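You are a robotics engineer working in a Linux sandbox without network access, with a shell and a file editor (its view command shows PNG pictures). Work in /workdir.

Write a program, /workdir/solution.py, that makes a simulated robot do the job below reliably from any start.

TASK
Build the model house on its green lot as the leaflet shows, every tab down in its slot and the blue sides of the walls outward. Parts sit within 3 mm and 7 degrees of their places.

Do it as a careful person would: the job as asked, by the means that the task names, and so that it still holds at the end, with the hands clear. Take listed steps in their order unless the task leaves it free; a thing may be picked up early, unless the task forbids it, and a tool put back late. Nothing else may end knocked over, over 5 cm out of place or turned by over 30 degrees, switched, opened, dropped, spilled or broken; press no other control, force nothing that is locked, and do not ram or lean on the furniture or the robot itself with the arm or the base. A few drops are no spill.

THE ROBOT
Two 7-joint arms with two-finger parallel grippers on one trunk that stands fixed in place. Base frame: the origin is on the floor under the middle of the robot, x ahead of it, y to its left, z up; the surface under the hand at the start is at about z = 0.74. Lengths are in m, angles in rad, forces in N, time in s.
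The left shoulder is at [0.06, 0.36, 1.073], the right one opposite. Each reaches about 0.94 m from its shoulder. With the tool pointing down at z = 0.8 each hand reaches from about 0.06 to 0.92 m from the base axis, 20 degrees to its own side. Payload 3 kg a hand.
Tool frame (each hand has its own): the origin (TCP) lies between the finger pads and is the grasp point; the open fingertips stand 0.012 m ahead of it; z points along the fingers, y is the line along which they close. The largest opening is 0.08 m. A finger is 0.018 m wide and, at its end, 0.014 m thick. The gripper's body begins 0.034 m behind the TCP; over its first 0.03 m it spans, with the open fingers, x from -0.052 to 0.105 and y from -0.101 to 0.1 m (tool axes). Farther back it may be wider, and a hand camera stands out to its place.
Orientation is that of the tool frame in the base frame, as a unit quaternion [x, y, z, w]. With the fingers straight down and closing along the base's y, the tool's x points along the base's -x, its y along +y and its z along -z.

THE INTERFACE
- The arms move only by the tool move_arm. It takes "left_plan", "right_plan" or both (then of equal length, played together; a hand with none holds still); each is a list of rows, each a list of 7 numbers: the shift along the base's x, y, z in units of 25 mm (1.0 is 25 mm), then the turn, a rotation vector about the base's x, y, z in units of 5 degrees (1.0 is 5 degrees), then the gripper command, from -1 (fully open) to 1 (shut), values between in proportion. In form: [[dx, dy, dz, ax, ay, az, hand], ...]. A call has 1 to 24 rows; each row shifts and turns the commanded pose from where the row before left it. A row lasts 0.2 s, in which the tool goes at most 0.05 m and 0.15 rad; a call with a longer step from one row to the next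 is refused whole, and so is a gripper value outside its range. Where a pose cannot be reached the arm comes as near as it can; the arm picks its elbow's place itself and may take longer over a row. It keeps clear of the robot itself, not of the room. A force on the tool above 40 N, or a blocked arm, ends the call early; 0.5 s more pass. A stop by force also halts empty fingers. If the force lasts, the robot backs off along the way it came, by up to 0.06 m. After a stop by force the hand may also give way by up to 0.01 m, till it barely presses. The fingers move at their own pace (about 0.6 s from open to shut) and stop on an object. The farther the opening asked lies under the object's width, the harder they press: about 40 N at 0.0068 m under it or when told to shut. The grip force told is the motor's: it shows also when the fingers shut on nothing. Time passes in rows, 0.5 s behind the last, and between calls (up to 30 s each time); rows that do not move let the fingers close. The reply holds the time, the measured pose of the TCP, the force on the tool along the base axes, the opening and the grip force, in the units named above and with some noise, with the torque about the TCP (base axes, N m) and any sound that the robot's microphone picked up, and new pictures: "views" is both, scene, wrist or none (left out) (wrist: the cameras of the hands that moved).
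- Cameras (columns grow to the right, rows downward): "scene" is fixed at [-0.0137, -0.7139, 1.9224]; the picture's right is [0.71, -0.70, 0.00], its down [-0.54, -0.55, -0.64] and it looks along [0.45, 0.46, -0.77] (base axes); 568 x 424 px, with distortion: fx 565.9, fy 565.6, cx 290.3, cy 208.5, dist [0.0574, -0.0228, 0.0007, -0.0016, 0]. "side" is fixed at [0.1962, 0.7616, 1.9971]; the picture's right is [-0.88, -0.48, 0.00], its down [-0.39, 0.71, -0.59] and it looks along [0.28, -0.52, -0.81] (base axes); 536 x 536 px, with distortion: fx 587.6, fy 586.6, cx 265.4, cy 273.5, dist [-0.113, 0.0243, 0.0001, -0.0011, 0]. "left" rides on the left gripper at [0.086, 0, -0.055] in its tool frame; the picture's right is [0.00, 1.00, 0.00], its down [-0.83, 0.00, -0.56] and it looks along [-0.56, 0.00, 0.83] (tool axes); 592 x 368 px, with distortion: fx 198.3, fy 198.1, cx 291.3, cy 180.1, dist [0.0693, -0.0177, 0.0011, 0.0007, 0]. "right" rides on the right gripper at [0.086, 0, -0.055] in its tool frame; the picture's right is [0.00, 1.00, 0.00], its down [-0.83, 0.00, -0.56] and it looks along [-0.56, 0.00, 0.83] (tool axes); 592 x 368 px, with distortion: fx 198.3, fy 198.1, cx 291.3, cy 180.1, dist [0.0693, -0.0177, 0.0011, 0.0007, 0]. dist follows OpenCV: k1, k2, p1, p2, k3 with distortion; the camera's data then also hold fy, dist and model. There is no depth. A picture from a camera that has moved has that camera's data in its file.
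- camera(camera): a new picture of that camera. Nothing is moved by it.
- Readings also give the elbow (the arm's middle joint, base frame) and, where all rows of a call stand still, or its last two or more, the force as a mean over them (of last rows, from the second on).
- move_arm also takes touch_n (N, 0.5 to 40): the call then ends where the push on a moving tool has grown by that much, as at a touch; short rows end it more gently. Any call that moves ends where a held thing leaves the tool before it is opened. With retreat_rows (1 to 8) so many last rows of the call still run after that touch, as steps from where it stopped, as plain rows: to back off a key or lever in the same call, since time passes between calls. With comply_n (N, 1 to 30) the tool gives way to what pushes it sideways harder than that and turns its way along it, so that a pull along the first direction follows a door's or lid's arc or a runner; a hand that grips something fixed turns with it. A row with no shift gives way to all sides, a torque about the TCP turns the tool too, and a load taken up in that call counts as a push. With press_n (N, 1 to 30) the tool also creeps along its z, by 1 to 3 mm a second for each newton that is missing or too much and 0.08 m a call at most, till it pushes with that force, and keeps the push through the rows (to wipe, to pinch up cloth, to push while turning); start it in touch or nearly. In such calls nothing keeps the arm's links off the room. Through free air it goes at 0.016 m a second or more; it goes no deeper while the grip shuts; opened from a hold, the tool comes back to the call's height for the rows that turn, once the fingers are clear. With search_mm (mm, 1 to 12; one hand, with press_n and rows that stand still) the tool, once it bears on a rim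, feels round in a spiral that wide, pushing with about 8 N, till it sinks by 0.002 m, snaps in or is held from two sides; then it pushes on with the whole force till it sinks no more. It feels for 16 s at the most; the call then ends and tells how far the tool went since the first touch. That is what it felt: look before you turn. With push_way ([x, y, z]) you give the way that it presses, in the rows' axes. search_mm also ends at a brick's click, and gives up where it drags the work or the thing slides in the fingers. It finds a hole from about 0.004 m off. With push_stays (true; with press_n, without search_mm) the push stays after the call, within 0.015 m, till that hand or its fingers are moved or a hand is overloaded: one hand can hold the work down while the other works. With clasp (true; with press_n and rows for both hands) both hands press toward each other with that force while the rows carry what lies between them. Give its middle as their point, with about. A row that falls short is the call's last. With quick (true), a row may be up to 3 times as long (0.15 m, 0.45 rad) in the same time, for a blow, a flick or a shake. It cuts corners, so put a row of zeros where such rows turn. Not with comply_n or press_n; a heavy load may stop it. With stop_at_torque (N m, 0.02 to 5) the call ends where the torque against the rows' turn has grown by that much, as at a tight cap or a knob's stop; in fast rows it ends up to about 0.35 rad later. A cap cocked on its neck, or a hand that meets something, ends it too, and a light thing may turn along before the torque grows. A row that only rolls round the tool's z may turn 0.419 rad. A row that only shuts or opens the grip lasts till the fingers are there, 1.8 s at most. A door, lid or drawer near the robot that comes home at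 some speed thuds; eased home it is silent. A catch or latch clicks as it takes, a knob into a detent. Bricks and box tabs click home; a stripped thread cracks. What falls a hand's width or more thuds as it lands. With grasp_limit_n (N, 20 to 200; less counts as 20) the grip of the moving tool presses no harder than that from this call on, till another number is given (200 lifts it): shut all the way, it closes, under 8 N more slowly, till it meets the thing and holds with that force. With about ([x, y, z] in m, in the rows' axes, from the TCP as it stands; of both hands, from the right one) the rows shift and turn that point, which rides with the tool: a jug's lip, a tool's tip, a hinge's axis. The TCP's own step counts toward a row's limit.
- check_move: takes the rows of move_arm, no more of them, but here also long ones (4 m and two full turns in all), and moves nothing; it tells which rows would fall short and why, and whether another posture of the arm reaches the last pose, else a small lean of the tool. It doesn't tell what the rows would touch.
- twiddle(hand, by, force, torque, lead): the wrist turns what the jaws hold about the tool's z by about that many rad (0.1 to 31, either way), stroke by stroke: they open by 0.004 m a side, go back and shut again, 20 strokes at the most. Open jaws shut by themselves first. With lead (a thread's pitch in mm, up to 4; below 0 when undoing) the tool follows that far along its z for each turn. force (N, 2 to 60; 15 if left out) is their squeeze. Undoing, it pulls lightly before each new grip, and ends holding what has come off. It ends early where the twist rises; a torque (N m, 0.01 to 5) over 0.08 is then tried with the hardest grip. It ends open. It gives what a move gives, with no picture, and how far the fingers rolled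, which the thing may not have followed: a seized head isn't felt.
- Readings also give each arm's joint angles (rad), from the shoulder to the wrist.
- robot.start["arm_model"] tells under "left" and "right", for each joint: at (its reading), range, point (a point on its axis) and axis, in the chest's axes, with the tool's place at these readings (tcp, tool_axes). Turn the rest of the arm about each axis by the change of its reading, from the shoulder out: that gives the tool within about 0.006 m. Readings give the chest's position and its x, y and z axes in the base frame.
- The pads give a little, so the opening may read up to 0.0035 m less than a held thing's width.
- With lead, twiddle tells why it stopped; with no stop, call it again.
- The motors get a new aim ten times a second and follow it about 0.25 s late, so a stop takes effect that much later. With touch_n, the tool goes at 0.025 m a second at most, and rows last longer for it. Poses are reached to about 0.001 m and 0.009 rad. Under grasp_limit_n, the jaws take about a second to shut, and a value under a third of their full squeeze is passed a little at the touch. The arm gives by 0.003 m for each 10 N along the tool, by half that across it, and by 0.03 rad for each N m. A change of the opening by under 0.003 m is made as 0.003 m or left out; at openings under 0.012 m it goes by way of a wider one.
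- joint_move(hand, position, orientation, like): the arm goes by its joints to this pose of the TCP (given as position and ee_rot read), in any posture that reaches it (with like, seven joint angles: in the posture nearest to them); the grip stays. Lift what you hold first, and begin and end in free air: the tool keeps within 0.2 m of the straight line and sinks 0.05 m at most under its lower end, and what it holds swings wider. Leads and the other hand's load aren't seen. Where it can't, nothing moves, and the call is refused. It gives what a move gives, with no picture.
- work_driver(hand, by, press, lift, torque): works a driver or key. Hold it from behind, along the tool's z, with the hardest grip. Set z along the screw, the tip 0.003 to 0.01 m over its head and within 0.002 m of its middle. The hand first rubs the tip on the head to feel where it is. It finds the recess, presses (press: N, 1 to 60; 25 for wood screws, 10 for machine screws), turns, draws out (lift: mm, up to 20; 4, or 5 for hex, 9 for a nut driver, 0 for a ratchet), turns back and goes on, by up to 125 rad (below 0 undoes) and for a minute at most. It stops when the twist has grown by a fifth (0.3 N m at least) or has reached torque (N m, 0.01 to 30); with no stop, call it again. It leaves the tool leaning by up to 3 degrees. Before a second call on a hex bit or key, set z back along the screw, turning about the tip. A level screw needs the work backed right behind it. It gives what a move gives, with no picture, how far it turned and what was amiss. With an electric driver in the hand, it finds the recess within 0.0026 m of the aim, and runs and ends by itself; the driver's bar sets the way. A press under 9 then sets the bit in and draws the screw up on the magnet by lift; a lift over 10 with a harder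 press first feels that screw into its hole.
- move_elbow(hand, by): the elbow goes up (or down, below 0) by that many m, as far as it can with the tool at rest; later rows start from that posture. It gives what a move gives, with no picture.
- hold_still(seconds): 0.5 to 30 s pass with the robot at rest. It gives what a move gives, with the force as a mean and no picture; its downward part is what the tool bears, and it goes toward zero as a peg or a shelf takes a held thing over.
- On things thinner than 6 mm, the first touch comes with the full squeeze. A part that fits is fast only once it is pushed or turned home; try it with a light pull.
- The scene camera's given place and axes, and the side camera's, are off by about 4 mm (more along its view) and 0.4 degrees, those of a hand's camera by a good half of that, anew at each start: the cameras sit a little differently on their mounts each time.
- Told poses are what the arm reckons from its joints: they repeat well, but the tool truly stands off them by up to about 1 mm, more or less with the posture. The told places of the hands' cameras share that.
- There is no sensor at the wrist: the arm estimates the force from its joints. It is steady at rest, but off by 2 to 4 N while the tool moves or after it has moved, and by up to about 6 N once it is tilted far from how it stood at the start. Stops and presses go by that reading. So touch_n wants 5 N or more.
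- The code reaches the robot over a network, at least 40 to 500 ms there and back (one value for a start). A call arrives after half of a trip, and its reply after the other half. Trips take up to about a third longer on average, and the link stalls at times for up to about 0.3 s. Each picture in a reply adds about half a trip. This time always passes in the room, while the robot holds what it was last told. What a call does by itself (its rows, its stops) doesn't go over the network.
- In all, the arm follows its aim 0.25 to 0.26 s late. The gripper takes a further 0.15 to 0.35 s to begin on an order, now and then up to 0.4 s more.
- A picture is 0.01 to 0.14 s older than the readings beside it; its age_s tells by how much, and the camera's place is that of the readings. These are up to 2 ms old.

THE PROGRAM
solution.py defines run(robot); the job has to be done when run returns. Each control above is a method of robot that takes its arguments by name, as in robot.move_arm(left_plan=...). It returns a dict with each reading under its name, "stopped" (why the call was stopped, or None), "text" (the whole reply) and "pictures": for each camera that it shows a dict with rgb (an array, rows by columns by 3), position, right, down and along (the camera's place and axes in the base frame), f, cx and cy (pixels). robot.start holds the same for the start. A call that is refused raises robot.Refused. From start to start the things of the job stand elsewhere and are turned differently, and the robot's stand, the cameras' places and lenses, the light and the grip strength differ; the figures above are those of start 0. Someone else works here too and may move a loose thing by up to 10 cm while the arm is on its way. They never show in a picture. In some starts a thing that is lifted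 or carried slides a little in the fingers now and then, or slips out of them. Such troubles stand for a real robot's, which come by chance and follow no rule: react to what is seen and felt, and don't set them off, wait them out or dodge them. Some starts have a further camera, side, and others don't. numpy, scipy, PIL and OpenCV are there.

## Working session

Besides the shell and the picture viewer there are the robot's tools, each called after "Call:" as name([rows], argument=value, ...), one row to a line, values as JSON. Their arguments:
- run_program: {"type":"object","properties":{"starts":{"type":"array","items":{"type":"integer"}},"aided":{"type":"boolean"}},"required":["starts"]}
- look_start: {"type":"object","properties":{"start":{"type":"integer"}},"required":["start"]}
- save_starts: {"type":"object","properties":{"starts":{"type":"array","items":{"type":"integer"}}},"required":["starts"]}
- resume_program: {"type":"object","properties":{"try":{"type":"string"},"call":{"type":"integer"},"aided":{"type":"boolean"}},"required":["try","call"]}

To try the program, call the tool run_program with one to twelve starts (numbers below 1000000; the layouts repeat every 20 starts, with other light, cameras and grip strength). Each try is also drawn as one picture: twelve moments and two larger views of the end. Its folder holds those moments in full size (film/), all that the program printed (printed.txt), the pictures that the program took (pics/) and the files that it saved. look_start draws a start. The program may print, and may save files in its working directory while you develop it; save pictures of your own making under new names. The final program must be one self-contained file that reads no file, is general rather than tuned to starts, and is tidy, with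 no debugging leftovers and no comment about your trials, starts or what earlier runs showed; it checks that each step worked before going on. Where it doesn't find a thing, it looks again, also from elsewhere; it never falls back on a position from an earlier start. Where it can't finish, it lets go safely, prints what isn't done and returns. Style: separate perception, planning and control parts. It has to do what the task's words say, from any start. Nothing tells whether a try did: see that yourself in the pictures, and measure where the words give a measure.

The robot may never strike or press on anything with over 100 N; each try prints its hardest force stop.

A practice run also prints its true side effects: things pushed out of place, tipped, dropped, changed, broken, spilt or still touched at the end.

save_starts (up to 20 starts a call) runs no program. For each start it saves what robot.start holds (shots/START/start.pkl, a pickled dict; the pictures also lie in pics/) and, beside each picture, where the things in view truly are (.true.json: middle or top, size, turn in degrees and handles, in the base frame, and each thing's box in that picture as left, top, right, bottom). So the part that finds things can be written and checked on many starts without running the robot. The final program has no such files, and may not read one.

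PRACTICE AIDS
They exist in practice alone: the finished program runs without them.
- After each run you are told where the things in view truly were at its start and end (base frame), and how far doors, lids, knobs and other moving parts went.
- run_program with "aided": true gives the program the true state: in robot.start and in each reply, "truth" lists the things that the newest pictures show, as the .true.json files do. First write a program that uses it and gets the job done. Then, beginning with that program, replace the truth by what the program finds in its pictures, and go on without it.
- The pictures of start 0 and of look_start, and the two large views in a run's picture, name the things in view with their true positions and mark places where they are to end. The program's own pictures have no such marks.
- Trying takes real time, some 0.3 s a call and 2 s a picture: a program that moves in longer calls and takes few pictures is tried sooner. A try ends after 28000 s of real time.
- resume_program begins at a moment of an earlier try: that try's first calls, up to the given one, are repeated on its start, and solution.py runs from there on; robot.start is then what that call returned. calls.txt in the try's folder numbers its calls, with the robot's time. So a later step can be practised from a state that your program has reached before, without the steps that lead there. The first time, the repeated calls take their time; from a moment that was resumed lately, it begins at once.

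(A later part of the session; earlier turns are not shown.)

```bash
cd /workdir; sed -n 420,812p src/c_perception.py
```

```text
        """The poses lowered or raised until they touch."""
        points = kind.body.wire[::len(kind.body.wire) // 100 + 1] @ poses[:, :3, :3].transpose(0, 2, 1)
        points += poses[:, None, :3, 3]
        poses = poses.copy()
        poses[:, 2, 3] += (self.at(points) - points[..., 2]).max(1)
        return poses


def lowest(kind, poses):
    return (poses[..., 2, :3] @ kind.body.corners.T).min(-1) + poses[..., 2, 3]


def unexplained_spots(kind, views, table, count, near=None):
    """The places (x, y) that show most of this kind's colours where no known thing accounts for them."""
    cell = 6 * MM
    low, high = table.low, table.high
    if near is not None:
        low, high = np.maximum(low, near[0][:2] - near[1]), np.minimum(high, near[0][:2] + near[1])
    if (high - low < 2 * cell).any():
        return []
    grid = table.grid(low, high, cell)
    paints = np.flatnonzero(np.bincount(kind.skin.paint) > 0.15 * len(kind.skin.paint))
    strength = np.zeros(grid.shape[:2], np.float32)
    for height in (6, 20, 35, 55, 75, 100):
        total, seen = 0, 1
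        for view in views:
            local = apply(inverse(view.camera).astype(np.float32), grid + np.float32(height * MM) * EZ)
            gains, in_sight = zip(*[view.evidence(local, paint) for paint in paints])
            total, seen = total + np.max(gains, 0), seen + in_sight[0]
        strength = np.maximum(strength, total / seen - 0.5)
    strength = cv2.GaussianBlur(strength.astype(np.float32), (0, 0), 0.35 * kind.body.radius / cell)
    spots = []
    while len(spots) < count and strength.max() > 0.02:
        spots.append(grid[np.unravel_index(strength.argmax(), strength.shape)][:2].astype(float))
        strength[np.linalg.norm(grid[..., :2] - spots[-1], axis=2) < 0.9 * kind.body.radius] = 0
    return spots


def scatter(poses, middle, shifts, turns, rng):
    """The poses with random shifts and random turns about the given middle, of these spreads."""
    turned = poses.copy()
    turned[:, :3, :3] = Rotation.from_rotvec(rng.normal(size=(len(poses), 3)) * turns).as_matrix() @ poses[:, :3, :3]
    turned[:, :3, 3] += (poses[:, :3, :3] - turned[:, :3, :3]) @ middle + rng.normal(size=(len(poses), 3)) * shifts
    return turned


def distinct(kind, poses, scores, count, apart):
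    """The best poses that do not just repeat one another."""
    probes = np.c_[kind.body.middle + np.vstack([np.eye(3), -np.eye(3)]) * 0.7 * kind.body.radius, np.ones(6)].T
    if kind.is_round:
        probes = probes[:, [2, 5]]
    order = np.argsort(-scores)[:50 * count]
    marks = (poses[order] @ probes)[:, :3]
    alive, chosen = np.ones(len(order), bool), []
    while alive.any() and len(chosen) < count:
        chosen.append(order[alive.argmax()])
        for twin in kind.twins[:2]:
            alive &= np.linalg.norm(marks - (poses[chosen[-1]] @ twin @ probes)[:3], axis=1).max(1) > apart
    return poses[chosen]


def climb(kind, poses, views, table, level, rng):
    """Improve guesses by colour alone, trying ever smaller random changes on ever fewer of them."""
    radius, middle = kind.body.radius, kind.body.middle
    poses = distinct(kind, poses, colour_scores(kind, poses, views, 100)[0], 24, 0.5 * radius)
    for size, count, samples in ((0.2, 24, 100), (0.15, 16, 150), (0.1, 12, 200), (0.08, 8, 300), (0.05, 6, 400),
                                 (0.035, 5, 500), (0.025, 4, 600), (0.015, 4, 800)):
        poses, brood = poses[:count], 600 // count // (1 + samples // 400)
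        tilting = (np.arange(brood * len(poses)) % 2)[:, None] * (not level)
        spread = np.where(np.arange(brood * len(poses)) % brood, size, 0)[:, None] * np.where(EZ, tilting, 1)
        turns = 1.3 * spread[:, :1] * np.where(EZ, 1, tilting)
        tries = scatter(np.repeat(poses, brood, 0), middle, spread * radius, turns, rng)
        if not level:
            tries[:, 2, 3] += np.maximum(0, np.minimum(table.height, np.repeat(lowest(kind, poses), brood))
                                         - lowest(kind, tries))
        scores = colour_scores(kind, tries, views, samples)[0].reshape(len(poses), brood)
        best = scores.argmax(1) + brood * np.arange(len(poses))
        poses = distinct(kind, tries[best], scores.max(1), count, 0.15 * radius)
    return poses


def level_freedom(thing, reach=5):
    return Freedom(shift(thing.middle), (reach, reach, 0.15), (0.04, 0.04, reach))


def loose_freedom(thing):
    return Freedom(shift(thing.middle), 4, 8)


def held_freedom(kind, tool):
    return Freedom(tool, (2, 0.5, 2), (2, 3, 2) if kind.is_round else (0.5, 3, 0.5))


def slot_freedom(at):
    return Freedom(at, (0.7, 0.7, 2), (1, 1.5, 1))


def view_freedom():
    return Freedom(np.eye(4), 1.2, 0.25)


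def nearest_rest(kind, rest, at):
    """The orientation nearest to that of a pose in which the thing lies on the same side as in `rest`."""
    downs = kind.twins[:, :3, :3] @ -rest[2, :3]
    return bring(at[:3, :3] @ downs[(downs @ -at[2, :3]).argmax()], -EZ) @ pose(at[:3, :3])


def rested_pose(thing, table):
    """The nearest pose in which the thing could rest on the table or on a base."""
    kind = thing.kind
    rested = min((nearest_rest(kind, rest, thing.pose) for rest in kind.rests),
                 key=lambda at: angle_between(at, thing.pose))
    rested[:3, 3] = thing.middle - apply(rested, kind.body.middle)
    rested[2, 3] += table.support(thing.middle) - lowest(kind, rested)
    return rested


def polish(kind, guess, views, table, level=False):
    """Fit a guess to the edges; returns the thing so posed and how well it fits."""
    thing = Thing(kind, guess)
    adjust({thing: level_freedom(thing) if level else loose_freedom(thing)}, views)
    fit = judge(thing, views)
    rested = Thing(kind, rested_pose(thing, table))
    if (not level and angle_between(rested.pose, thing.pose) < 14 * DEG
            and abs(rested.middle - thing.middle)[2] < 6 * MM):
        adjust({rested: level_freedom(rested)}, views, (3, 2, 2))
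        rested_fit = judge(rested, views)
        rested_fit.score += 0.08 * abs(rested_fit.score)
        if rested_fit.score > fit.score:
            return rested, rested_fit
    return thing, fit


def best_of(candidates):
    return max(candidates, key=lambda pair: pair[1].score)


def favoured(candidate, factor):
    candidate[1].score *= factor
    return candidate


def turn_over(thing, fit, views, table, level=False):
    """Of a fitted thing and the same turned end for end, the one that fits best."""
    candidates, middle = [(thing, fit)], thing.kind.body.middle
    for axis in np.eye(3)[2 if level else 0:]:
        if len(thing.kind.twins) == 1 or axis[0]:
            flipped = thing.pose @ shift(middle) @ turn(axis, np.pi) @ shift(-middle)
            candidates.append(polish(thing.kind, flipped, views, table, level))
    return best_of(candidates)


def is_convincing(thing, fit, table, rivalled):
    """Whether a fit needs no further search: it is clear, and has beaten a rival or rests as things do."""
    return (fit.good and fit.edges > 0.65
            and (rivalled or angle_between(rested_pose(thing, table), thing.pose) < 2 * DEG))


def is_buried(thing, known):
    """Whether much of a thing would lie inside other things."""
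    points = apply(thing.pose, thing.kind.skin.point[:200].astype(float))
    return any((other.kind.body.distance(apply(inverse(other.pose), points)) < -2 * MM).mean() > 0.4 for other in known)


def search(kind, views, known, table, near=None, level=False, hint=None):
    """The best pose of a thing of this kind in the views, on the whole table or `near` (point, radius).

    Returns the thing and its fit, or None. A `level` thing stands upright on the table; a `hint`
    is the pose in which it was last seen.
    """
    rng, found = np.random.default_rng(len(views)), []
    for view in views:
        view.expect(known)
    berths = np.array([host.pose @ at @ flip for host in known for name, at in host.kind.berths
                       if name == kind.name for flip in HALF_TURN])
    if hint is not None:
        found.append(polish(kind, hint, views, table, level))
        kept = [at for at in berths if distance_between(at, hint) < 4 * MM
                and angle_between(nearest_twin(kind, at, hint), hint) < 8 * DEG]
        found.append(favoured(polish(kind, kept[0], views, table, True), 1.3) if kept
                     else turn_over(*found[0], views, table, level))
    if len(berths):
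        found += [favoured(polish(kind, guess, views, table, True), 1.1)
                  for guess in distinct(kind, berths, colour_scores(kind, berths, views, None)[0], 2, 5 * MM)]
    radius, middle, relief = kind.body.radius, kind.body.middle, Relief([] if level else known, table)
    turns = np.array([spin @ rest for rest in kind.rests[:1 if level else None] for spin in ANY_TURN])
    for tried, spot in enumerate(unexplained_spots(kind, views, table, 4 if near else 9, near)):
        if found and is_convincing(*best_of(found), table, tried):
            break
        poses = np.repeat(turns, 900 // len(turns), 0)
        if not level:
            poses = np.vstack([poses, scatter(poses[::2], middle, 0, 0.6, rng)])
        poses[:, :3, 3] = np.r_[spot, 0] - poses[:, :3, :3] @ middle
        poses = relief.rest(kind, scatter(poses, middle, 0.2 * radius * (1 - EZ), 0.1 * EZ, rng))
        best = best_of(polish(kind, guess, views, table, level)
                       for guess in climb(kind, poses, views, table, level, rng))
        best = turn_over(*best, views, table, level)
        found += [] if is_buried(best[0], known) else [best]
    return best_of(found) if found else None


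def find_stand(views, table):
    """The leaflet's stand: it faces the robot from the far side of the table."""
    for view in views:
        view.expect([])
    poses = np.array([flat_pose(x, y, table.height, yaw * DEG) for x in np.arange(0.9, 1.25, 0.025)
                      for y in np.arange(-0.4, 0.41, 0.05) for yaw in range(-30, 31, 10)])
    guesses = climb(SHEET_FOOT, poses, views, table, True, np.random.default_rng(0))
    return best_of(polish(STAND, guess, views, table, True) for guess in guesses)[0].pose


class World:
    """What is believed to stand where."""

    def __init__(self):
        self.stand, self.lot, self.rack, self.strip = [Thing(kind) for kind in (STAND, LOT, RACK, STRIP)]
        self.bases = [self.lot, self.rack, self.strip]
        self.table = Table(self.bases)
        self.parts = [Thing(kind) for kind, _, _ in LEAFLET_STEPS]

    def known(self, *left_out):
        return [thing for thing in [self.stand, *self.bases, *self.parts]
                if thing.pose is not None and thing not in left_out]

    def riders(self, base, within=4 * MM):
        """The parts that stand in the slots of a base."""
        if base.pose is None:
            return []
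        return [part for part in self.parts if part.pose is not None and any(
            name == part.kind.name and distance_between(base.pose @ at, part.pose) < within
            for name, at in base.kind.berths)]

    def is_slotted(self, part):
        return any(part in self.riders(base, 10 * MM) and lowest(part.kind, part.pose) < base.pose[2, 3] - 2.5 * MM
                   for base in self.bases)

    def move(self, thing, to):
        for rider in self.riders(thing):
            rider.pose = to @ inverse(thing.pose) @ rider.pose
        thing.pose = to

    def forget(self, thing):
        """Give up the place of a part; a base keeps its own till it is found, for the sake of its riders."""
        if thing not in self.bases:
            thing.pose = None

    def find(self, thing, views, near=None, margin=0):
        """Search the views for the thing; adopt the best pose if it fits well, and `margin` times better than before.

        Returns whether it does, and where the best pose lies (None if nothing looks like the thing).
        """
        known = self.known(thing, *self.riders(thing))
        found = search(thing.kind, views, known, self.table, near, thing in self.bases, thing.pose)
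        if found is None:
            return False, None
        best, fit = self.fit_loaded(thing, found[0].pose, views, known) if thing in self.bases else found
        unmistakable = thing is self.lot and thing.pose is None and fit.plausible and fit.colour > 2
        sure = unmistakable or fit.good and (not margin or fit.score > margin * judge(thing, views).score)
        if sure:
            self.move(thing, best.pose)
        return sure, best.middle

    def fit_loaded(self, base, at, views, known):
        """Fit a base with the parts that stand in it: they hide much of it, and tell which end is which."""
        if base.pose is not None:
            cargo = [(rider.kind, inverse(base.pose) @ rider.pose) for rider in self.riders(base)]
            at = min(at @ HALF_TURN, key=lambda T: angle_between(T, base.pose))
        else:
            cargo = list(zip(RACK_ORDER, RACK_SLOTS)) if base is self.rack else []
            at = max(at @ base.kind.twins, key=lambda T: sum(
                colour_scores(kind, (T @ slot)[None], views, None)[0][0] for kind, slot in cargo))
        for view in views:
            view.expect(known + [Thing(kind, at @ slot) for kind, slot in cargo])
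        return polish(base.kind, at, views, self.table, True)

    def fill_rack(self):
        """Until each is looked at, the walls are taken to stand in the rack as the kit is packed."""
        waiting = list(self.parts)
        for kind, slot in zip(RACK_ORDER, RACK_SLOTS):
            waiting.pop([part.kind for part in waiting].index(kind)).pose = self.rack.pose @ slot

    def absent(self, views, *left_out):
        """The known things whose colours are missing where the views should show them."""
        for view in views:
            view.expect(self.known())
        absent = []
        for thing in self.known(self.stand, *left_out):
            skin, expected, met = thing.kind.skin, 0, 0
            for view in views:
                relative = inverse(view.camera) @ thing.pose
                local = apply(relative, skin.point)
                index = view.index(view.pixels(local))
                area = np.maximum(-dot(local, skin.normal @ relative[:3, :3].T), 0) / np.maximum(local[:, 2], 0.02) ** 3
                area *= view.inland.take(index) & (np.abs(view.backdrop.nearness.take(index) * local[:, 2] - 1) < 0.015)
                area *= (local[:, 2] > 0.04) * view.focal ** 2 * skin.area / len(local)
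                expected += area.sum()
                met += area @ (COLOUR_ODDS[skin.paint, view.code.take(index)] > 0)
            if expected > 80 and met < 0.55 * expected:
                absent.append(thing)
        return absent

    def review(self, views, *left_out):
        """Find again whatever loose thing is no longer where it was."""
        left_out = [*left_out, *self.riders(self.lot)]
        for thing in self.absent(views, *left_out):
            if thing in self.bases or thing in self.absent(views, *left_out):
                self.find(thing, views, (thing.middle, 0.15), margin=2)

    def calibrate(self, views):
        """Fit the lot and the cameras' true places on their mounts together."""
        for view in views:
            view.expect(self.known(self.lot))
        adjust({self.lot: Freedom(self.lot.pose, (5, 5, 2), (0.1, 0.1, 3))}, views, (5, 4, 3, 2, 2),
               {view: Freedom(np.eye(4), 0.3, 0.08) for view in views},
               {view.eye: Freedom(np.eye(4), (2, 2, 4), 0.35) for view in views})
        rise = self.lot.pose[2, 3] - LOT_HEIGHT - self.table.height
        self.table.height += rise
        for thing in self.known(self.lot):
            thing.pose = shift(0, 0, rise) @ thing.pose

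    def confirm(self, part, view):
        """Whether a close view shows everything as it is believed to be; it trims the part's pose."""
        view.expect(self.known(part))
        trimmed = Thing(part.kind, part.pose)
        adjust({trimmed: Freedom(shift(part.middle), (1.2, 1.2, 0.5), (0.7, 0.7, 1.5))}, [view], (5, 4, 3, 2))
        if not judge(trimmed, [view]).good:
            return False
        part.pose = trimmed.pose
        return True

    def best_fit(self, kind, guesses, freedom, views, doubt):
        """Fit each guess within its freedom; one that ends far from the first must do better by the share `doubt`.

        The first view sets the frame, the others may be a little off it. Returns the pose and its fit.
        """
        def fitted(guess):
            trial = Thing(kind, guess)
            adjust({trial: freedom(guess)}, views, (5, 4, 3, 2), {view: view_freedom() for view in views[1:]})
            fit = judge(trial, views)
            for view in views:
                view.slack = np.eye(4)
            return favoured((trial.pose, fit), 1 - doubt * min(misfit(trial, guesses[0]).worst / (6 * MM), 1))

        return best_of(map(fitted, guesses))

    def fit_in_hand(self, part, tool, views):
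        """Fit a held part, which can only have slid, turned or, if round, rolled between the pads. Returns the fit."""
        kind, rng, downhill = part.kind, np.random.default_rng(0), unit(tool[2, 1] * tool[:3, 1] - EZ)
        for view in views:
            view.expect(self.known(part), aloft=True)
        slid = np.array([tool @ shift(x * MM, 0, z * MM) @ turn(EY, angle * DEG) @ inverse(tool) @ part.pose
                         for x, z, angle in rng.normal(size=(900, 3))
                         * rng.choice([[2, 2, 2], [5, 5, 6], [8, 8, 25]], 900)])
        rolled = [shift(tool[:3, 3]) @ turn((part.pose @ spin)[:3, 0], angle * DEG) @ shift(-tool[:3, 3]) @ part.pose
                  for angle in (8, 20) for spin in ANY_TURN[::4] if kind.is_round]
        guesses = [*(shift(sag * MM * downhill) @ part.pose for sag in (0, 3, 6, 9)), *rolled,
                   *distinct(kind, slid, colour_scores(kind, slid, views, 500)[0], 3, 3 * MM)]
        at, fit = self.best_fit(kind, guesses, lambda _: held_freedom(kind, tool), views, 0.3)
        if misfit(part, at).worst > 6 * MM:
            at, fit = self.best_fit(kind, [at], lambda _: held_freedom(kind, tool), views, 0)
        as_believed = fit.plausible and misfit(part, at).worst < 4 * MM
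        if fit.good or as_believed:
            part.pose = at
        fit.credible = fit.good or as_believed and fit.edges > 0.48
        return fit

    def fit_in_slot(self, part, seat, views):
        """Fit a part that should stand in its slot, where it can only sit high or rock. Returns the fit."""
        for view in views:
            view.expect(self.known(part))
        guesses = [seat @ shift(0, 0, rise * MM) @ turn(EY, rock * DEG)
                   for rise, rock in ((0, 0), (3, 0), (6, 0), (3, 3), (3, -3))]
        part.pose = self.best_fit(part.kind, guesses, slot_freedom, views, 0.15)[0]
        return self.fit_with_lot(part, slot_freedom(part.pose), views)[0]

    def fit_with_lot(self, part, freedom, views):
        """Fit a part and the lot together, in the frame of the first view. Returns how well each fits."""
        lot = Thing(LOT, self.lot.pose)
        for view in views:
            view.expect(self.known(self.lot, part))
            view.slack = np.eye(4)
        adjust({part: freedom, lot: Freedom(lot.pose, (2, 2, 0.8), (0.15, 0.15, 1))}, views, (5, 4, 3, 2, 2),
               {view: view_freedom() for view in views[1:]})
        for view in views:
            view.expect(self.known(self.lot))
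        lot_fit = judge(lot, views)
        if lot_fit.good or lot_fit.plausible:
            riders = [rider for rider in self.riders(self.lot) if rider is not part]
            for thing in [*riders, self.lot]:
                thing.pose = lot.pose @ inverse(self.lot.pose) @ thing.pose
        for view in views:
            view.expect(self.known(part))
        return judge(part, views), lot_fit
```

```bash
cd /workdir; sed -n 1,440p src/d_planning.py
```

```text
# =============================================================================================
# Planning
# =============================================================================================

MARGINS = {FINGER: 0.8 * MM, PALM: 2.5 * MM, WRIST: 10 * MM, LIMB: 10 * MM}
WIDEST = 79 * MM
BACK_OFF = 45 * MM
ARM_BERTH = 12 * MM
LEEWAY = 1.8 * MM


class Setback(Exception):
    """Something did not go as planned; the step is taken up again from what is then seen."""


class Impasse(Exception):
    """The job cannot be taken any further."""


def likeness(poses, other, distance):
    """From 1 down to 0: how much each pose is like another, given the distance at which that fades."""
    return np.exp(-(((poses - other)[..., :3, :] / (0.6, 0.6, 0.6, distance)) ** 2).sum((-1, -2)))


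class Arm:
    """Reach and shape of one arm, taken to work with its elbow up."""
    HAND_BALLS = np.array([(0, 85, -67), (0, -85, -67), (93, 0, -67), (0, 0, -134)]) * MM
    BALL_RADII = np.array([37, 37, 25, 88, 80, 68, 68, 68]) * MM

    def __init__(self, name, start):
        model = start['arm_model'][name]
        points, axes = np.array(model['point']), np.array(model['axis'])
        hand = np.array(model['tcp']) - points[4]
        self.name, self.first_angles = name, np.array(model['at'])
        self.points, self.axes = start['chest position'] + points @ start['chest axes'], axes @ start['chest axes']
        self.shoulder = self.points[0]
        self.upper, self.fore = np.linalg.norm([points[3] - points[0], points[4] - points[3]], axis=1)
        self.kink = np.arccos(abs(unit(points[4] - points[3]) @ axes[4]))
        self.hand_length, self.wrist_offset = abs(hand @ axes[6]), np.linalg.norm(np.cross(hand, axes[6]))
        self.roll_middle = -np.mean(model['range'][6]) * (axes[6] @ model['tool_axes'][2])
        self.roll_limit = np.ptp(model['range'][6]) / 2
        self.side = np.sign(self.shoulder[1])
        self.parking = shift(0.36, 0.5 * self.side, 1.1) @ turn(EY, np.pi)
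        self.parked = self.shape(self.parking, WIDEST)
        self.balked = []

    def links(self, positions, along):
        """Wrist, elbow and wrist angles with the tool at these positions, pointing along these directions."""
        heel = positions - self.hand_length * along
        forearm = unit(unit(heel - self.shoulder) - 0.6 * EZ)
        untwisted = np.cross(unit(np.cross(heel - self.shoulder, EZ)), along)
        for _ in range(4):
            aslant = forearm - dot(forearm, along)[..., None] * along
            overbent = (dot(aslant, untwisted) < 0) & (dot(forearm, along) > 0.85)
            outward = unit(np.where(overbent[..., None], -aslant, aslant) + 0.03 * untwisted)
            wrist = heel - self.wrist_offset * outward
            stretch = np.linalg.norm(wrist - self.shoulder, axis=-1, keepdims=True)
            line = (wrist - self.shoulder) / stretch
            up = unit(EZ - line * line[..., 2:])
            rise, dip = [np.arccos(np.clip((a ** 2 + stretch ** 2 - b ** 2) / (2 * a * stretch), -1, 1))
                         for a, b in ((self.upper, self.fore), (self.fore, self.upper))]
            forearm = np.cos(dip + self.kink) * line - np.sin(dip + self.kink) * up
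        hinge = np.cross(outward, along)
        return SimpleNamespace(
            wrist=wrist, elbow=self.shoulder + self.upper * (np.cos(rise) * line + np.sin(rise) * up), hinge=hinge,
            outward=outward, spare=self.upper + self.fore - stretch[..., 0],
            bend=np.arctan2(dot(forearm, outward), dot(forearm, along)),
            twist=np.arccos(np.clip(dot(np.cross(up, line), hinge), -1, 1)))

    def links_at(self, angles):
        """Wrist, elbow and the wrist's hinge at these joint angles."""
        moved = [np.eye(4)]
        for point, axis, change in zip(self.points, self.axes, angles - self.first_angles):
            moved.append(moved[-1] @ shift(point) @ turn(axis, change) @ shift(-point))
        return SimpleNamespace(wrist=apply(moved[5], self.points[5]), elbow=apply(moved[3], self.points[3]),
                               hinge=moved[5][:3, :3] @ self.axes[5])

    def plain_posture(self, tool):
        """Joint angles like those at the start, with the whole arm turned toward the tool."""
        way, angles = tool[:3, 3] - self.shoulder, self.first_angles * (1, 1, 0, 1, 0, 1, 1)
        angles[0] = np.arctan2(way[1], way[0]) * self.axes[0, 2]
        return angles

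    def roll(self, tools, links):
        """The last joint's angle from the middle of its range."""
        side = tools[..., :3, 0]
        angle = np.arctan2(-dot(side, links.hinge), -dot(side, links.outward))
        return (angle - self.roll_middle + np.pi) % (2 * np.pi) - np.pi

    def strain(self, tools):
        """How awkward these tool poses are for the arm, more so near those it balked at; infinite if out of reach."""
        links = self.links(tools[..., :3, 3], tools[..., :3, 2])
        roll = np.abs(self.roll(tools, links)) / self.roll_limit
        way = links.wrist - self.shoulder
        inward = np.arctan2(-self.side * way[..., 1], way[..., 0])
        able = ((links.spare > 0.006) & (links.spare < 0.485) & (links.bend > -0.45) & (links.bend < 2.7)
                & (links.twist < np.where(links.bend > 0.15, 2.0, 0.5)) & (roll < 0.93)
                & (links.wrist[..., 0] > 0.2) & (inward < 64 * DEG))
        strain = (1.5 * np.exp(-np.abs(links.spare) / 0.015) + np.exp((links.spare - 0.46) / 0.04)
                  + np.exp((inward - 60 * DEG) / (7 * DEG))
                  + 2 * np.exp(-np.maximum(links.bend, 0) / 0.22) + 0.5 * links.twist ** 2
                  + 0.2 * roll ** 2 + 1.5 * roll ** 12)
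        return np.where(able, strain + sum(2 * likeness(tools, goal, 0.07) for goal in self.balked), np.inf)

    def balk(self, goal):
        self.balked = [*self.balked[-5:], goal]

    def raised(self, tool, height):
        """The tool brought up to a height, leaning outward if it is out of reach there otherwise."""
        if height <= tool[2, 3]:
            return tool
        hinge = unit(np.cross(tool[:3, 3] - self.shoulder, EZ))
        tools = np.array([nudge(tool, np.r_[0, 0, height - tool[2, 3], lean * DEG * hinge])
                          for lean in (0, 10, 20, 30)])
        return tools[np.isfinite(self.strain(tools)).argmax()]

    def sweep(self, start, goal):
        """Tool poses on a straight line, turning the way round that the last joint allows."""
        ends = np.array([start, goal])
        rolls = self.roll(ends, self.links(ends[:, :3, 3], ends[:, :3, 2])) + self.roll_middle
        swing = max(abs(rolls[1] - rolls[0]), angle_between(start, goal))
        count = int(max(distance_between(start, goal) / 0.02, swing / 0.14)) + 1
        share = np.arange(1, count + 1)[:, None] / count
        positions = start[:3, 3] + share * (goal[:3, 3] - start[:3, 3])
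        veer = goal[:3, 2] - start[:3, 2]
        along = unit(start[:3, 2] + share * veer - 0.3 * share * (1 - share) * np.linalg.norm(veer) * EZ)
        links, angles = self.links(positions, along), rolls[0] + share * (rolls[1] - rolls[0])
        side = -np.cos(angles) * links.outward - np.sin(angles) * links.hinge
        tools = frames(np.cross(along, side), along, positions)
        return [tool for a, b in zip([start, *tools], tools) for tool in between(a, b, 0.025, 0.18)]

    def spine(self, tools):
        """The middles of balls that roughly fill the hand and the forearm, for many tool poses."""
        links = self.links(tools[:, :3, 3], tools[:, :3, 2])
        forearm = links.wrist[:, None] + np.linspace(0, 1, 4)[:, None] * (links.elbow - links.wrist)[:, None]
        return np.concatenate([self.HAND_BALLS @ tools[:, :3, :3].transpose(0, 2, 1) + tools[:, None, :3, 3],
                               forearm], 1)

    def shape(self, tool, opening, angles=None):
        """The arm's parts with the tool at this pose, fingers first."""
        links = self.links(tool[:3, 3], tool[:3, 2]) if angles is None else self.links_at(angles)
        limbs = [Thing(LIMB, shift(far) @ bring(EZ, near - far))
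                 for far, near in ((links.wrist, links.elbow), (links.elbow, self.shoulder))]
        return [*gripper(tool, opening), Thing(WRIST, shift(links.wrist) @ bring(EZ, links.hinge)), *limbs]


def gripper(tool, opening):
    return [*fingers(tool, opening), Thing(PALM, tool)]


def backed(tool, distance):
    return tool @ shift(0, 0, -distance)


def landmarks(kind, at):
    """A few points spread over a thing, for a camera to aim at."""
    return apply(at, kind.skin.point[:40].astype(float))


class Obstacles:
    """Things to keep clear of, the table under them if one is given, and an arm to give a wider berth."""

    def __init__(self, things, table=None, arm=()):
        self.things, self.floor = [*things, *arm], table.height if table else -np.inf
        self.berths = np.repeat([0, ARM_BERTH], [len(things), len(arm)])
        self.middles = np.array([thing.middle for thing in self.things]).reshape(-1, 3)
        self.radii = np.array([thing.kind.body.radius for thing in self.things])

    def room(self, movers, plenty=6 * MM, enough=0):
        """The least clearance that the movers have beyond their margins, told between `enough` and `plenty`."""
        least = plenty
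        for mover in movers:
            body, margin = mover.kind.body, MARGINS.get(mover.kind, 0)
            least = min(least, lowest(mover.kind, mover.pose) - self.floor - margin)
            rough = body.distance(apply(inverse(mover.pose), self.middles)) - self.radii - self.berths
            for k in np.flatnonzero(rough < least + margin):
                if least < enough:
                    return least
                thing, spare = self.things[k], margin + self.berths[k]
                within = max(least + spare, 0) + 0.1 * MM
                least = min(least, gap(body, mover.pose, thing.kind.body, thing.pose, within) - spare)
        return least

    def hidden(self, points, eye):
        hidden = np.zeros(len(points), bool)
        way = points.mean(0) - eye
        nearest = eye + np.clip((self.middles - eye) @ way / (way @ way), 0, 1)[:, None] * way
        spread = np.linalg.norm(points - points.mean(0), axis=1).max()
        for k in np.flatnonzero(np.linalg.norm(self.middles - nearest, axis=1) < self.radii + spread):
            inward = inverse(self.things[k].pose)
            hidden |= self.things[k].kind.body.hides(apply(inward, points), apply(inward, eye), 1 * MM)
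        return hidden


def arms_clear(one, other):
    """Whether two arms' shapes keep well apart, leaving aside how close their grippers come to each other."""
    return min(Obstacles(a[3:]).room(b[2:], 0.015) for a, b in ((one, other), (other, one))) >= 0.015


class Grasps:
    """Ways to hold a part: tool poses in its frame, the widths held, and what speaks against each."""

    # Points on the gripper's leading surfaces; the last column tells which finger they ride with.
    PROBES = np.array(
        [(x, y, -34, 0) for x in (-17, 17) for y in range(-100, 101, 10)]
        + [(*corner, 0) for corner in box(17, 101, (-100, -100)) [::2] + box((-52, 110), 15, (-80, -48))]
        + [(x, side * y, z, side) for side in (-1, 1) for x in (-9, 9) for y, z in ((3, 12), (17, 12), (29, -22))],
        np.float32)

    def __init__(self, poses, widths, costs):
        self.poses, self.widths, self.costs = np.array(poses), np.array(widths), np.array(costs)

    def unlike(self, failed):
        """The same grasps, with those marked down that are like the failed ones."""
        return Grasps(self.poses, self.widths,
                      self.costs + sum(1.5 * likeness(self.poses, grasp, 12 * MM) for grasp in failed))

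    def probes(self, tools, chosen):
        points = self.PROBES[:, :3] * np.float32(MM) + (
            self.widths[chosen, None] / 2 * self.PROBES[:, 3])[..., None].astype(np.float32) * EY.astype(np.float32)
        tools = tools.astype(np.float32)
        return points @ tools[:, :3, :3].transpose(0, 2, 1) + tools[:, None, :3, 3]


@lru_cache(None)
def grasps_of(kind):
    poses, widths, costs = [], [], []
    weight, angles = kind.skin.point.mean(0), np.arange(48)[:, None] * 7.5 * DEG
    holds = [*itertools.product(kind.grips, np.array([0, 4, 8, 10.8]) * MM, [0]),
             *itertools.product(kind.tapers, np.array([0, 4]) * MM, [0.5])]
    for (point, axis, width), back, drawback in holds:
        point = np.array(point) * MM
        first = EY if abs(axis[2]) > 0.99 else unit(axis * axis[2] - EZ)
        along = np.cos(angles) * first + np.sin(angles) * np.cross(axis, first)
        lever = np.linalg.norm((point - weight) * (1, 1, 0.3))
        for tool in frames(axis, along, point - back * along):
            x, y, z = np.abs(apply(inverse(tool), kind.body.wire) - (0, 0, -70 * MM)).T
            if not ((x < 20 * MM) & (y < 103 * MM) & (z < 38 * MM)).any():
                poses += [tool, tool @ HALF_TURN[1]]
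                widths += [width * MM] * 2
                costs += [lever / 0.025 + 0.8 * (back / 0.01) ** 2 + drawback] * 2
    return Grasps(poses, widths, costs)


@lru_cache(None)
def openings_of(kind, n):
    """The openings, widest first, with which the gripper gets on and off a part in its nth grasp."""
    grasp, width, itself = grasps_of(kind).poses[n], grasps_of(kind).widths[n], [Thing(kind, np.eye(4))]
    if Obstacles(fingers(grasp, width + 1.5 * MM)).room(itself, 1 * MM) < 0:
        return []
    return [opening for opening in np.clip([width + 16 * MM, width + 9 * MM], 14 * MM, WIDEST) if all(
        Obstacles(itself).room(gripper(backed(grasp, back), opening), 1 * MM) >= 0 for back in (0, 0.012, 0.028))]


class Destination:
    """Poses in which a part may be let go, and what speaks against each.

    side, height: where the part comes in from
    blindness:    how much of it is hidden there along each of the sight lines
    twins:        further turns in which a part that is already held may take these poses
    """

    def __init__(self, seats, costs, side=np.zeros(3), height=25 * MM, blindness=np.zeros(len(SIGHT_LINES)),
                 twins=np.eye(4)[None]):
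        self.seats, self.costs = np.array(seats), np.array(costs, float)
        self.side, self.height, self.blindness, self.twins = side, height, blindness, twins
        self.lead_in = side + height * EZ


def in_order(costs, tries=None):
    """Indices of the finite costs, cheapest first."""
    order = np.argsort(costs, axis=None)[:tries]
    return zip(*np.unravel_index(order[np.isfinite(costs.take(order))], costs.shape))


def cheapest(plans, among):
    """The cheapest of the first few plans, or None."""
    return min(itertools.islice(filter(None, plans), among), key=lambda plan: plan.cost, default=None)


def is_novel(grasp, tried, limit):
    """Whether there is room for one more try, and this grasp is unlike the earlier ones."""
    return len(tried) < limit and not any(
        distance_between(grasp, other) < 6 * MM and angle_between(grasp, other) < 0.4 for other in tried)


def tightness(room):
    return 1.5 * (1 - room / (6 * MM)) ** 2


class Transfer:
    """Plans how one part gets from where it is to a destination: in one hand, or handed to the other.

    With a `squeeze`, the hand that takes the part may be that much short of room.
    """

    def __init__(self, world, arms, part, destination, failed_grasps, squeeze=0):
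        self.world, self.arms, self.part, self.destination, self.squeeze = world, arms, part, destination, squeeze
        self.scene = Obstacles(world.known(part), world.table)
        self.scenes = {arm: Obstacles(world.known(part), world.table, other.parked)
                       for arm, other in zip(arms, arms[::-1])}
        self.relief = Relief(world.known(part), world.table)
        self.relief.heights = cv2.erode(self.relief.heights, np.ones((3, 3), np.uint8))
        self.grasps, self.rooms_at_seats = grasps_of(part.kind).unlike(failed_grasps), {}
        for name in ('seat_costs', 'can_pick', 'best_place', 'offers'):
            setattr(self, name, lru_cache(None)(getattr(self, name)))

    def rough_costs(self, arm, at, grasps):
        """What speaks against each grasp with the part at this pose, by the quick tests alone."""
        tools = at @ grasps.poses
        costs = np.where(tools[:, 2, 2] < -0.4, 3.4 * (1 + tools[:, 2, 2]), np.inf)
        live = np.flatnonzero(np.isfinite(costs))
        costs[live] += arm.strain(tools[live])
        live = np.flatnonzero(np.isfinite(costs))
        points = grasps.probes(tools[live], live)
        costs[live[(points[..., 2] < self.relief.at(points) - 0.5 * MM - self.squeeze).any(1)]] = np.inf
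        return costs

    def seat_costs(self, arm, grasps):
        """The same for each seat of the destination, where the hand's camera should see the part."""
        eyes = (grasps.poses @ CAMERA_ON_TOOL)[:, :3, 3] - self.part.kind.body.middle
        return np.array([self.rough_costs(arm, seat, grasps) + cost
                         + 6 * self.destination.blindness[(eyes @ (SIGHT_LINES @ seat[:3, :3]).T).argmax(1)]
                         for seat, cost in zip(self.destination.seats, self.destination.costs)])

    def way_room(self, arm, tool, opening, aside, leeway=0):
        """The room for the hand at a tool pose, on its way back from there, and shifted aside; or None."""
        least = 6 * MM
        for at in (tool, backed(tool, 0.015), backed(tool, BACK_OFF), shift(aside) @ tool):
            if not np.isfinite(arm.strain(at)):
                return None
            least = min(least, self.scenes[arm].room(arm.shape(at, opening), enough=-leeway))
            if least < -leeway:
                return None
        return least

    def picking_costs(self, at):
        return np.array([self.rough_costs(arm, at, self.grasps) for arm in self.arms]) + self.grasps.costs

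    def can_pick(self, arm, n):
        return self.picking(arm, n, self.part.pose)

    def picking(self, arm, n, at):
        grasp, width, plans = self.grasps.poses[n], self.grasps.widths[n], []
        for opening in openings_of(self.part.kind, n):
            room = self.way_room(arm, at @ grasp, opening, 0.03 * EZ, self.squeeze)
            if room is not None:
                plans.append(SimpleNamespace(arm=arm, grasp=grasp, width=width, opening=opening,
                                             cost=tightness(min(room, (opening - width) / 2))))
        return cheapest(plans, 2)

    def can_place(self, arm, k, n):
        place = self.placing(arm, k, self.grasps.poses[n], self.grasps.widths[n])
        return place if place and openings_of(self.part.kind, n) else None

    def best_place(self, arm, n):
        return cheapest((self.can_place(arm, k, n) for k, in in_order(self.seat_costs(arm, self.grasps)[:, n], 24)), 1)

    def placing(self, arm, k, grasp, width, leeway=0):
        seat, opening = self.destination.seats[k], np.clip(width + 9 * MM, 14 * MM, WIDEST)
        case = arm, opening, leeway, np.rint(seat @ grasp * 1e4).astype(int).tobytes()
        if case not in self.rooms_at_seats:
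            self.rooms_at_seats[case] = self.way_room(arm, seat @ grasp, opening, self.destination.lead_in, leeway)
        room = self.rooms_at_seats[case]
        return None if room is None else SimpleNamespace(seat=seat, index=k, opening=opening, cost=tightness(room))

    def direct(self):
        """A grasp with which one hand can both take the part and put it in its place."""
        costs = self.picking_costs(self.part.pose)[:, None] + [self.seat_costs(arm, self.grasps) for arm in self.arms]

        def plans():
            for a, k, n in in_order(costs, 40000):
                pick = self.can_pick(self.arms[a], n)
                place = pick and self.can_place(self.arms[a], k, n)
                if place:
                    yield SimpleNamespace(pick=pick, cost=costs[a, k, n] + pick.cost + place.cost)

        return cheapest(plans(), 30)

    def by_handover(self, relay=False):
        """A grasp with which one hand can take the part and pass it to the other."""
        costs = self.picking_costs(self.part.pose)

        def plans():
            tried = [[], []]
            for a, n in in_order(costs, 3000):
                grasp = self.grasps.poses[n]
                pick = is_novel(grasp, tried[a], 6 if relay else 16) and self.can_pick(self.arms[a], n)
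                if pick:
                    tried[a].append(grasp)
                    passing = self.handover(self.arms[a], grasp, pick.width, relay)
                    if passing:
                        yield SimpleNamespace(pick=pick, cost=costs[a, n] + pick.cost + passing.cost + 2.5)

        return cheapest(plans(), 2 if relay else 4)

    def pick(self):
        plans = [self.direct()]
        if not plans[0] or plans[0].cost > 7:
            plans.append(self.by_handover())
        plan = cheapest(plans, 2) or self.by_handover(relay=True)
        return plan and plan.pick

    def place(self, arm, grasp, width):
        """The seat to which this arm can bring the part, held as it is."""
        twins = self.destination.twins
        costs = self.seat_costs(arm, Grasps(twins @ grasp, [width] * len(twins), [0] * len(twins)))

        def plans():
            for k, n in in_order(costs, 600):
                place = self.placing(arm, k, twins[n] @ grasp, width, LEEWAY)
                if place:
                    place.seat, place.cost = place.seat @ twins[n], place.cost + costs[k, n]
                    yield place

        return cheapest(plans(), 8)

    def handover(self, giver, grasp, width, relay=False):
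        """Where the giver holds the part out and how the other takes it: to place it or, in a relay, pass it back."""
        taker = next(arm for arm in self.arms if arm is not giver)
        relative = inverse(grasp) @ self.grasps.poses
        costs = self.grasps.costs + 0.8 * (relative[:, 2, 2] - 0.1) ** 2
        if not relay:
            costs += self.seat_costs(taker, self.grasps).min(0)
        live = np.flatnonzero(np.isfinite(costs))
        points = self.grasps.probes(relative[live], live)
        for piece in gripper(np.eye(4), width):
            distances = piece.kind.body.distance(apply(inverse(piece.pose), points.reshape(-1, 3)))
            costs[live[(distances.reshape(points.shape[:2]) < 3 * MM).any(1)]] = np.inf
        release = min(width + 9 * MM, WIDEST)
        holding = Obstacles(gripper(np.eye(4), width) + gripper(np.eye(4), release)[:2]
                            + gripper(shift(0, 0, -0.02), release) + gripper(shift(0, 0, -BACK_OFF), release))

        def plans():
            tried, useful = [], (n for n, in in_order(costs) if relay or self.best_place(taker, n))
            for n in itertools.islice(useful, 800):
                taking, taken_width = self.grasps.poses[n], self.grasps.widths[n]
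                for opening in openings_of(self.part.kind, n)[:1] if is_novel(taking, tried, 16) else ():
```

```bash
cd /workdir; sed -n 440,660p src/d_planning.py
```

```text
                for opening in openings_of(self.part.kind, n)[:1] if is_novel(taking, tried, 16) else ():
                    room = min(holding.room(gripper(backed(relative[n], back), opening), 8 * MM)
                               for back in (0, 0.02, BACK_OFF)) - 2 * MM
                    if room < 0:
                        continue
                    tried.append(taking)
                    sequel = self.handover(taker, taking, taken_width) if relay else self.best_place(taker, n)
                    meeting = sequel and self.meeting(giver, taker, relative[n], inverse(grasp), max(opening, release))
                    if meeting:
                        yield SimpleNamespace(giver_tool=meeting.tool, grasp=taking, width=taken_width, opening=opening,
                                              release=release,
                                              cost=costs[n] + tightness(room) + sequel.cost + meeting.cost)

        return cheapest(plans(), 2 if relay else 4)

    def aloft_costs(self, arm, tools):
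        """What speaks against holding the tool in these poses in free air, and the arm's spine in each."""
        costs = arm.strain(tools) + np.where(np.isfinite(arm.strain(backed(tools, BACK_OFF))), 0, np.inf)
        spines = arm.spine(tools)
        low = (spines[..., 2] - arm.BALL_RADII < self.relief.at(spines) + 0.025).any(1)
        return np.where(low | (tools[:, 2, 2] > 0.2), np.inf, costs), spines

    def offers(self, giver):
        """The poses in which a hand can hold something out, low over the table: tools, costs and spines."""
        spots = np.array([(x, y, self.world.table.height + z) for x in (0.4, 0.5, 0.6)
                          for y in (-0.24, -0.12, 0, 0.12, 0.24) for z in (0.11, 0.15, 0.2, 0.27)])
        tools = np.vstack([shift(spot) @ MEETING_TURNS for spot in spots])
        costs, spines = self.aloft_costs(giver, tools)
        costs += 10 * (tools[:, 2, 3] + self.relief.at(tools[:, :3, 3]) - 2 * self.world.table.height - 0.11)
        return [array[costs < 4] for array in (tools, costs, spines)]

    def meeting(self, giver, taker, relative, load, opening):
        """A pose for the giver's tool in which both arms are at ease."""
        tools, costs, spines = self.offers(giver)
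        takers_costs, takers_spines = self.aloft_costs(taker, tools @ relative)
        apart = np.linalg.norm(spines[:, 3:, None] - takers_spines[:, None, 4:], axis=3).min((1, 2))
        costs = np.where(apart > 0.17, costs + takers_costs, np.inf)
        for k, in in_order(costs, 40):
            tool, taking = tools[k], tools[k] @ relative
            movers = [*giver.shape(tool, opening), *taker.shape(taking, opening), Thing(self.part.kind, tool @ load)]
            if self.scene.room(movers, 0.02, 0.02) >= 0.02 and all(
                    arms_clear(giver.shape(backed(tool, a), opening), taker.shape(backed(taking, b), opening))
                    for a, b in ((0, 0), (BACK_OFF, 0), (0, BACK_OFF))):
                return SimpleNamespace(tool=tool, cost=costs[k])
        return None

    def ease(self, at):
        """How easy the part would be to take in this pose, by a sample of the grasps; 0 if none has room."""
        likely = list(in_order(self.picking_costs(at)))
        stride = len(likely) // 60 + 1
        return np.log1p(stride * sum(bool(self.picking(self.arms[a], n, at)) for a, n in likely[::stride]))

    def shove(self, gain):
        """How the fingertips can push a part that is hemmed in or too far away, to `gain` that much ease."""
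        part, table, others = self.part, self.world.table, Obstacles(self.world.known(self.part))
        least = min(others.room([Thing(part.kind, shift(2 * MM * EZ) @ part.pose)]), 0) - 0.5 * MM
        ways = [spin[:3, 0] for spin in ANY_TURN]
        ways += [(base.pose @ spin)[:3, 0] for base in table.bases for spin in ANY_TURN[::6]]
        strokes = np.array([length * way for length in (0.03, 0.06, 0.1) for way in ways])
        prospects = [np.isfinite(self.picking_costs(shift(stroke) @ part.pose)).sum(1).max() for stroke in strokes]
        wanted, efforts = self.ease(part.pose) + gain, 20 * np.linalg.norm(strokes, axis=1)
        heights = lowest(part.kind, part.pose) + np.array([2, 6, 12, 18, 24, 30, 37]) * MM

        def plans():
            for k, in in_order(efforts - 2 * np.log1p(prospects)):
                slid = between(part.pose, shift(strokes[k]) @ part.pose, 0.01, 1)
                if table.inset(apply(slid[-1], part.kind.body.middle)) > min(0.1, table.inset(part.middle)) and all(
                        others.room([Thing(part.kind, shift(2 * MM * EZ) @ at)]) >= least for at in slid):
                    ease = self.ease(slid[-1])
                    plan = ease >= wanted and cheapest(self.pushers(strokes[k], np.array([0, -8, 8]) * MM, heights), 12)
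                    if plan:
                        plan.outcome, plan.cost = slid[-1], plan.cost + efforts[k] - 2 * min(ease, 6)
                        yield plan

        return cheapest(plans(), 8)

    def righting(self):
        """How the fingertips can hook behind the rim of a part that leans in its slot, and push it upright."""
        at, (length, _, height) = self.part.pose, self.part.kind.body.high
        stroke = -1.3 * height * at[:3, 2] * (1, 1, 0)
        offsets, heights = np.linspace(-1, 1, 5) * (length + 5 * MM), at[2, 3] + np.arange(height / 2, height, 1.5 * MM)
        plan = np.linalg.norm(stroke) > 4 * MM and cheapest(self.pushers(stroke, offsets, heights), 300)
        if plan:
            plan.outcome = pose(bring(at[:3, 2], EZ)[:3, :3] @ at[:3, :3], at[:3, 3])
        return plan

    def pushers(self, stroke, offsets, heights):
        """Tool poses behind the part, so far off its middle and so high, for shut fingers to push it this way."""
        kind, way, itself = self.part.kind, unit(stroke), Obstacles([self.part])
        points, across = apply(self.part.pose, np.vstack([kind.skin.point, kind.body.wire])), np.cross(EZ, way)

        def free_run(tool):
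            return min(FINGER.body.free_run(apply(inverse(finger.pose), points), way @ finger.pose[:3, :3])
                       for finger in fingers(tool, 0))

        for offset, stance, height in itertools.product(offsets, PUSHING_STANCES, heights):
            touching = frames(-across, -EZ, points.mean(0) + offset * across) @ stance
            touching[2, 3] += height - lowest(FINGER, touching)
            if np.isinf(free_run(shift(0, 0, 2 * MM) @ touching)):
                continue
            touching = shift(free_run(touching) * way) @ touching
            drawback = (0.5 * abs(offset) / offsets.max() + 20 * (height - heights.min())
                        + 0.6 * angle_between(stance, np.eye(4)) + np.isinf(free_run(shift(0, 0, 4 * MM) @ touching)))
            for stand_off, twin in itertools.product((6 * MM, 2.5 * MM), HALF_TURN):
                tool, sweep = shift(-stand_off * way) @ touching @ twin, stroke + stand_off * way
                if self.scene.room(gripper(tool, 0), 0) < 0 or any(
                        itself.room(gripper(backed(tool, back), 0), 0) < 0 for back in (0, 0.02)):
                    continue
                for arm in self.arms:
                    rooms = list(itertools.takewhile(lambda room: room is not None, (
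                        self.way_room(arm, shift(share * sweep) @ tool, 0, 0.03 * EZ) for share in (0, 0.5, 1))))
                    if len(rooms) == 3:
                        yield SimpleNamespace(arm=arm, tool=tool, stroke=sweep,
                                              cost=arm.strain(tool) + tightness(min(*rooms, stand_off)) + drawback)


PUSHING_STANCES = [*(turn(EY, lean * DEG) for lean in (0, -20, -40)),
                   *(turn(EX, lean * DEG) @ turn(EZ, 90 * DEG) for lean in (0, -30, 30))]
MEETING_TURNS = np.array([bring(EZ, way) @ spin for way in sphere_points(60) if way[2] < 0.2 for spin in ANY_TURN[::2]])


def seat_on_lot(world, part, step):
    """The destination of one step of the leaflet."""
    kind, at, side = step
    seat, stops, side = world.lot.pose @ at, [np.eye(4), *kind.leans], world.lot.pose[:3, :2] @ side * 14 * MM
    scene, heights = Obstacles(world.known(part)), np.arange(22, 130, 4) * MM
    height = next((height for height in heights
                   if scene.room([Thing(kind, shift(side + height * EZ) @ seat)], 9 * MM) >= 8 * MM), heights[-1])
    points = landmarks(kind, shift(side + 0.024 * EZ) @ seat)
    return Destination([seat @ stop @ twin for stop in stops for twin in kind.twins],
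                       np.repeat(1.5 * np.arange(len(stops)), len(kind.twins)), side, height,
                       np.array([scene.hidden(points, points.mean(0) + 0.11 * way).mean() for way in SIGHT_LINES]))


def wobble(kind, rest):
    """What speaks against leaving a thing in this orientation: how easily it topples, and how far."""
    corners, weight = apply(rest, kind.body.corners), apply(rest, kind.skin.point.mean(0))
    heights = [apply(other, kind.skin.point.mean(0))[2] - lowest(kind, other) for other in (rest, *kind.rests)]
    foot = corners[corners[:, 2] < corners[:, 2].min() + 0.5 * MM] - weight
    lean = np.arctan2(max(min((foot @ spin[:3, 0]).max() for spin in ANY_TURN), 0), heights[0])
    return (heights[0] - min(heights)) / (8 * MM) * np.exp(-lean / (4 * DEG))


def ground_poses(world, part, count, *stances):
    """Poses in which a part could be left on the bare table, away from everything and the edges, and their costs."""
    table, kind = world.table, part.kind
    spots = table.grid((table.low[0] + 0.09, table.low[1] + 0.15), (0.76, table.high[1] - 0.15), 0.05).reshape(-1, 3)
    free = np.min([thing.kind.body.distance(apply(inverse(thing.pose), spots + 0.005 * EZ))
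                   for thing in world.known(part)], 0) - kind.body.radius
    costs = np.linalg.norm((spots - part.middle)[:, :2], axis=1) + 5 * np.exp(-free / 0.03)
    chosen = np.argsort(costs)[:count]
    poses, drawbacks = [], []
    for rest in [*(nearest_rest(kind, rest, part.pose) for rest in kind.rests), *stances]:
        lying = (np.array(ANY_TURN[::3]) @ shift(-apply(rest, kind.body.middle) * (1, 1, 0) - lowest(kind, rest) * EZ)
                 @ rest)
        poses += [shift(spots[k]) @ at for k in chosen for at in lying]
        drawbacks += [np.repeat(costs[chosen], len(lying)) + wobble(kind, rest)]
    return np.array(poses), np.concatenate(drawbacks)


def best_destination(kind, poses, costs, count):
    chosen = [k for k, in in_order(costs, count)]
    return Destination(poses[chosen], costs[chosen], twins=kind.twins[::1 + len(kind.twins) // 12]) if chosen else None


def free_ground(world, part, count):
    """Anywhere out of the way, if it can be lying much as it does now."""
    poses, costs = ground_poses(world, part, 6, pose(part.pose[:3, :3]))
    return best_destination(part.kind, poses, costs + 2 * np.linalg.norm(poses[:, 2, :3] - part.pose[2, :3], axis=1),
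                            count)


def staging_ground(onward):
    """Places on the table from which one hand can make this transfer."""
    poses, costs = ground_poses(onward.world, onward.part, 30)
    grasps, onward_costs = onward.grasps, []
    for arm in onward.arms:
        placing = onward.seat_costs(arm, grasps).min(0) + grasps.costs
        usable = list(itertools.islice((n for n, in in_order(placing) if onward.best_place(arm, n)), 100))
        if usable:
            some = Grasps(grasps.poses[usable], grasps.widths[usable], placing[usable])
            onward_costs.append([(onward.rough_costs(arm, at, some) + some.costs).min() for at in poses])
    return best_destination(onward.part.kind, poses, costs + np.min(onward_costs, 0), 80) if onward_costs else None


class Approach:
    """The last stretch of a part's way into its slot; it follows the lot wherever that is seen to be."""

    def __init__(self, world, part, seat, destination):
        self.world, self.part, self.on_lot = world, part, inverse(world.lot.pose) @ seat
        self.side, self.height = destination.side, destination.height
        self.hover = shift(self.side) @ seat @ shift(0, 0, self.height)
        self.leaning = self.on_lot[2, 2] < np.cos(2 * DEG)

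    @property
    def seat(self):
        return nearest_twin(self.part.kind, self.world.lot.pose @ self.on_lot, self.part.pose)

    @property
    def offset(self):
        """Where the part is, in the axes of its seat."""
        return (inverse(self.seat) @ self.part.pose)[:3, 3]

    def at(self, rise, aside=0):
        return shift(aside * self.side) @ self.seat @ shift(0, 0, rise)


def burdens(world, part):
    """The other parts that would be carried along or upset if this one were lifted."""
    return [other for other in world.known(part) if other in world.parts and any(
        gap(part.kind.body, shift(0, 0, lift) @ part.pose, other.kind.body, other.pose) < -1.5 * MM
        for lift in (0.006, 0.012, 0.025, 0.04))]


def plan_press(world, arms, part):
    """A tool pose in which the shut fingertips rest on top of a part, toward its higher end."""
    crest = apply(part.pose, part.kind.body.corners[part.kind.body.corners[:, 2] > part.kind.body.high[2] - 1 * MM])
    top = crest.mean(0) + min(np.ptp(crest[:, 2]) / (6 * MM), 0.5) * (crest[crest[:, 2].argmax()] - crest.mean(0))
    tools = np.array([shift(top) @ spin @ turn(EY, np.pi + lean) @ shift(18 * MM * np.sin(lean), 0, -12 * MM)
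                      for lean in np.array([0, -15, 15, -28, 28]) * DEG for spin in ANY_TURN])
    costs = np.array([arm.strain(tools) + arm.strain(shift(0.02 * EZ) @ tools) / 2 + 15 * (1 + tools[:, 2, 2])
```

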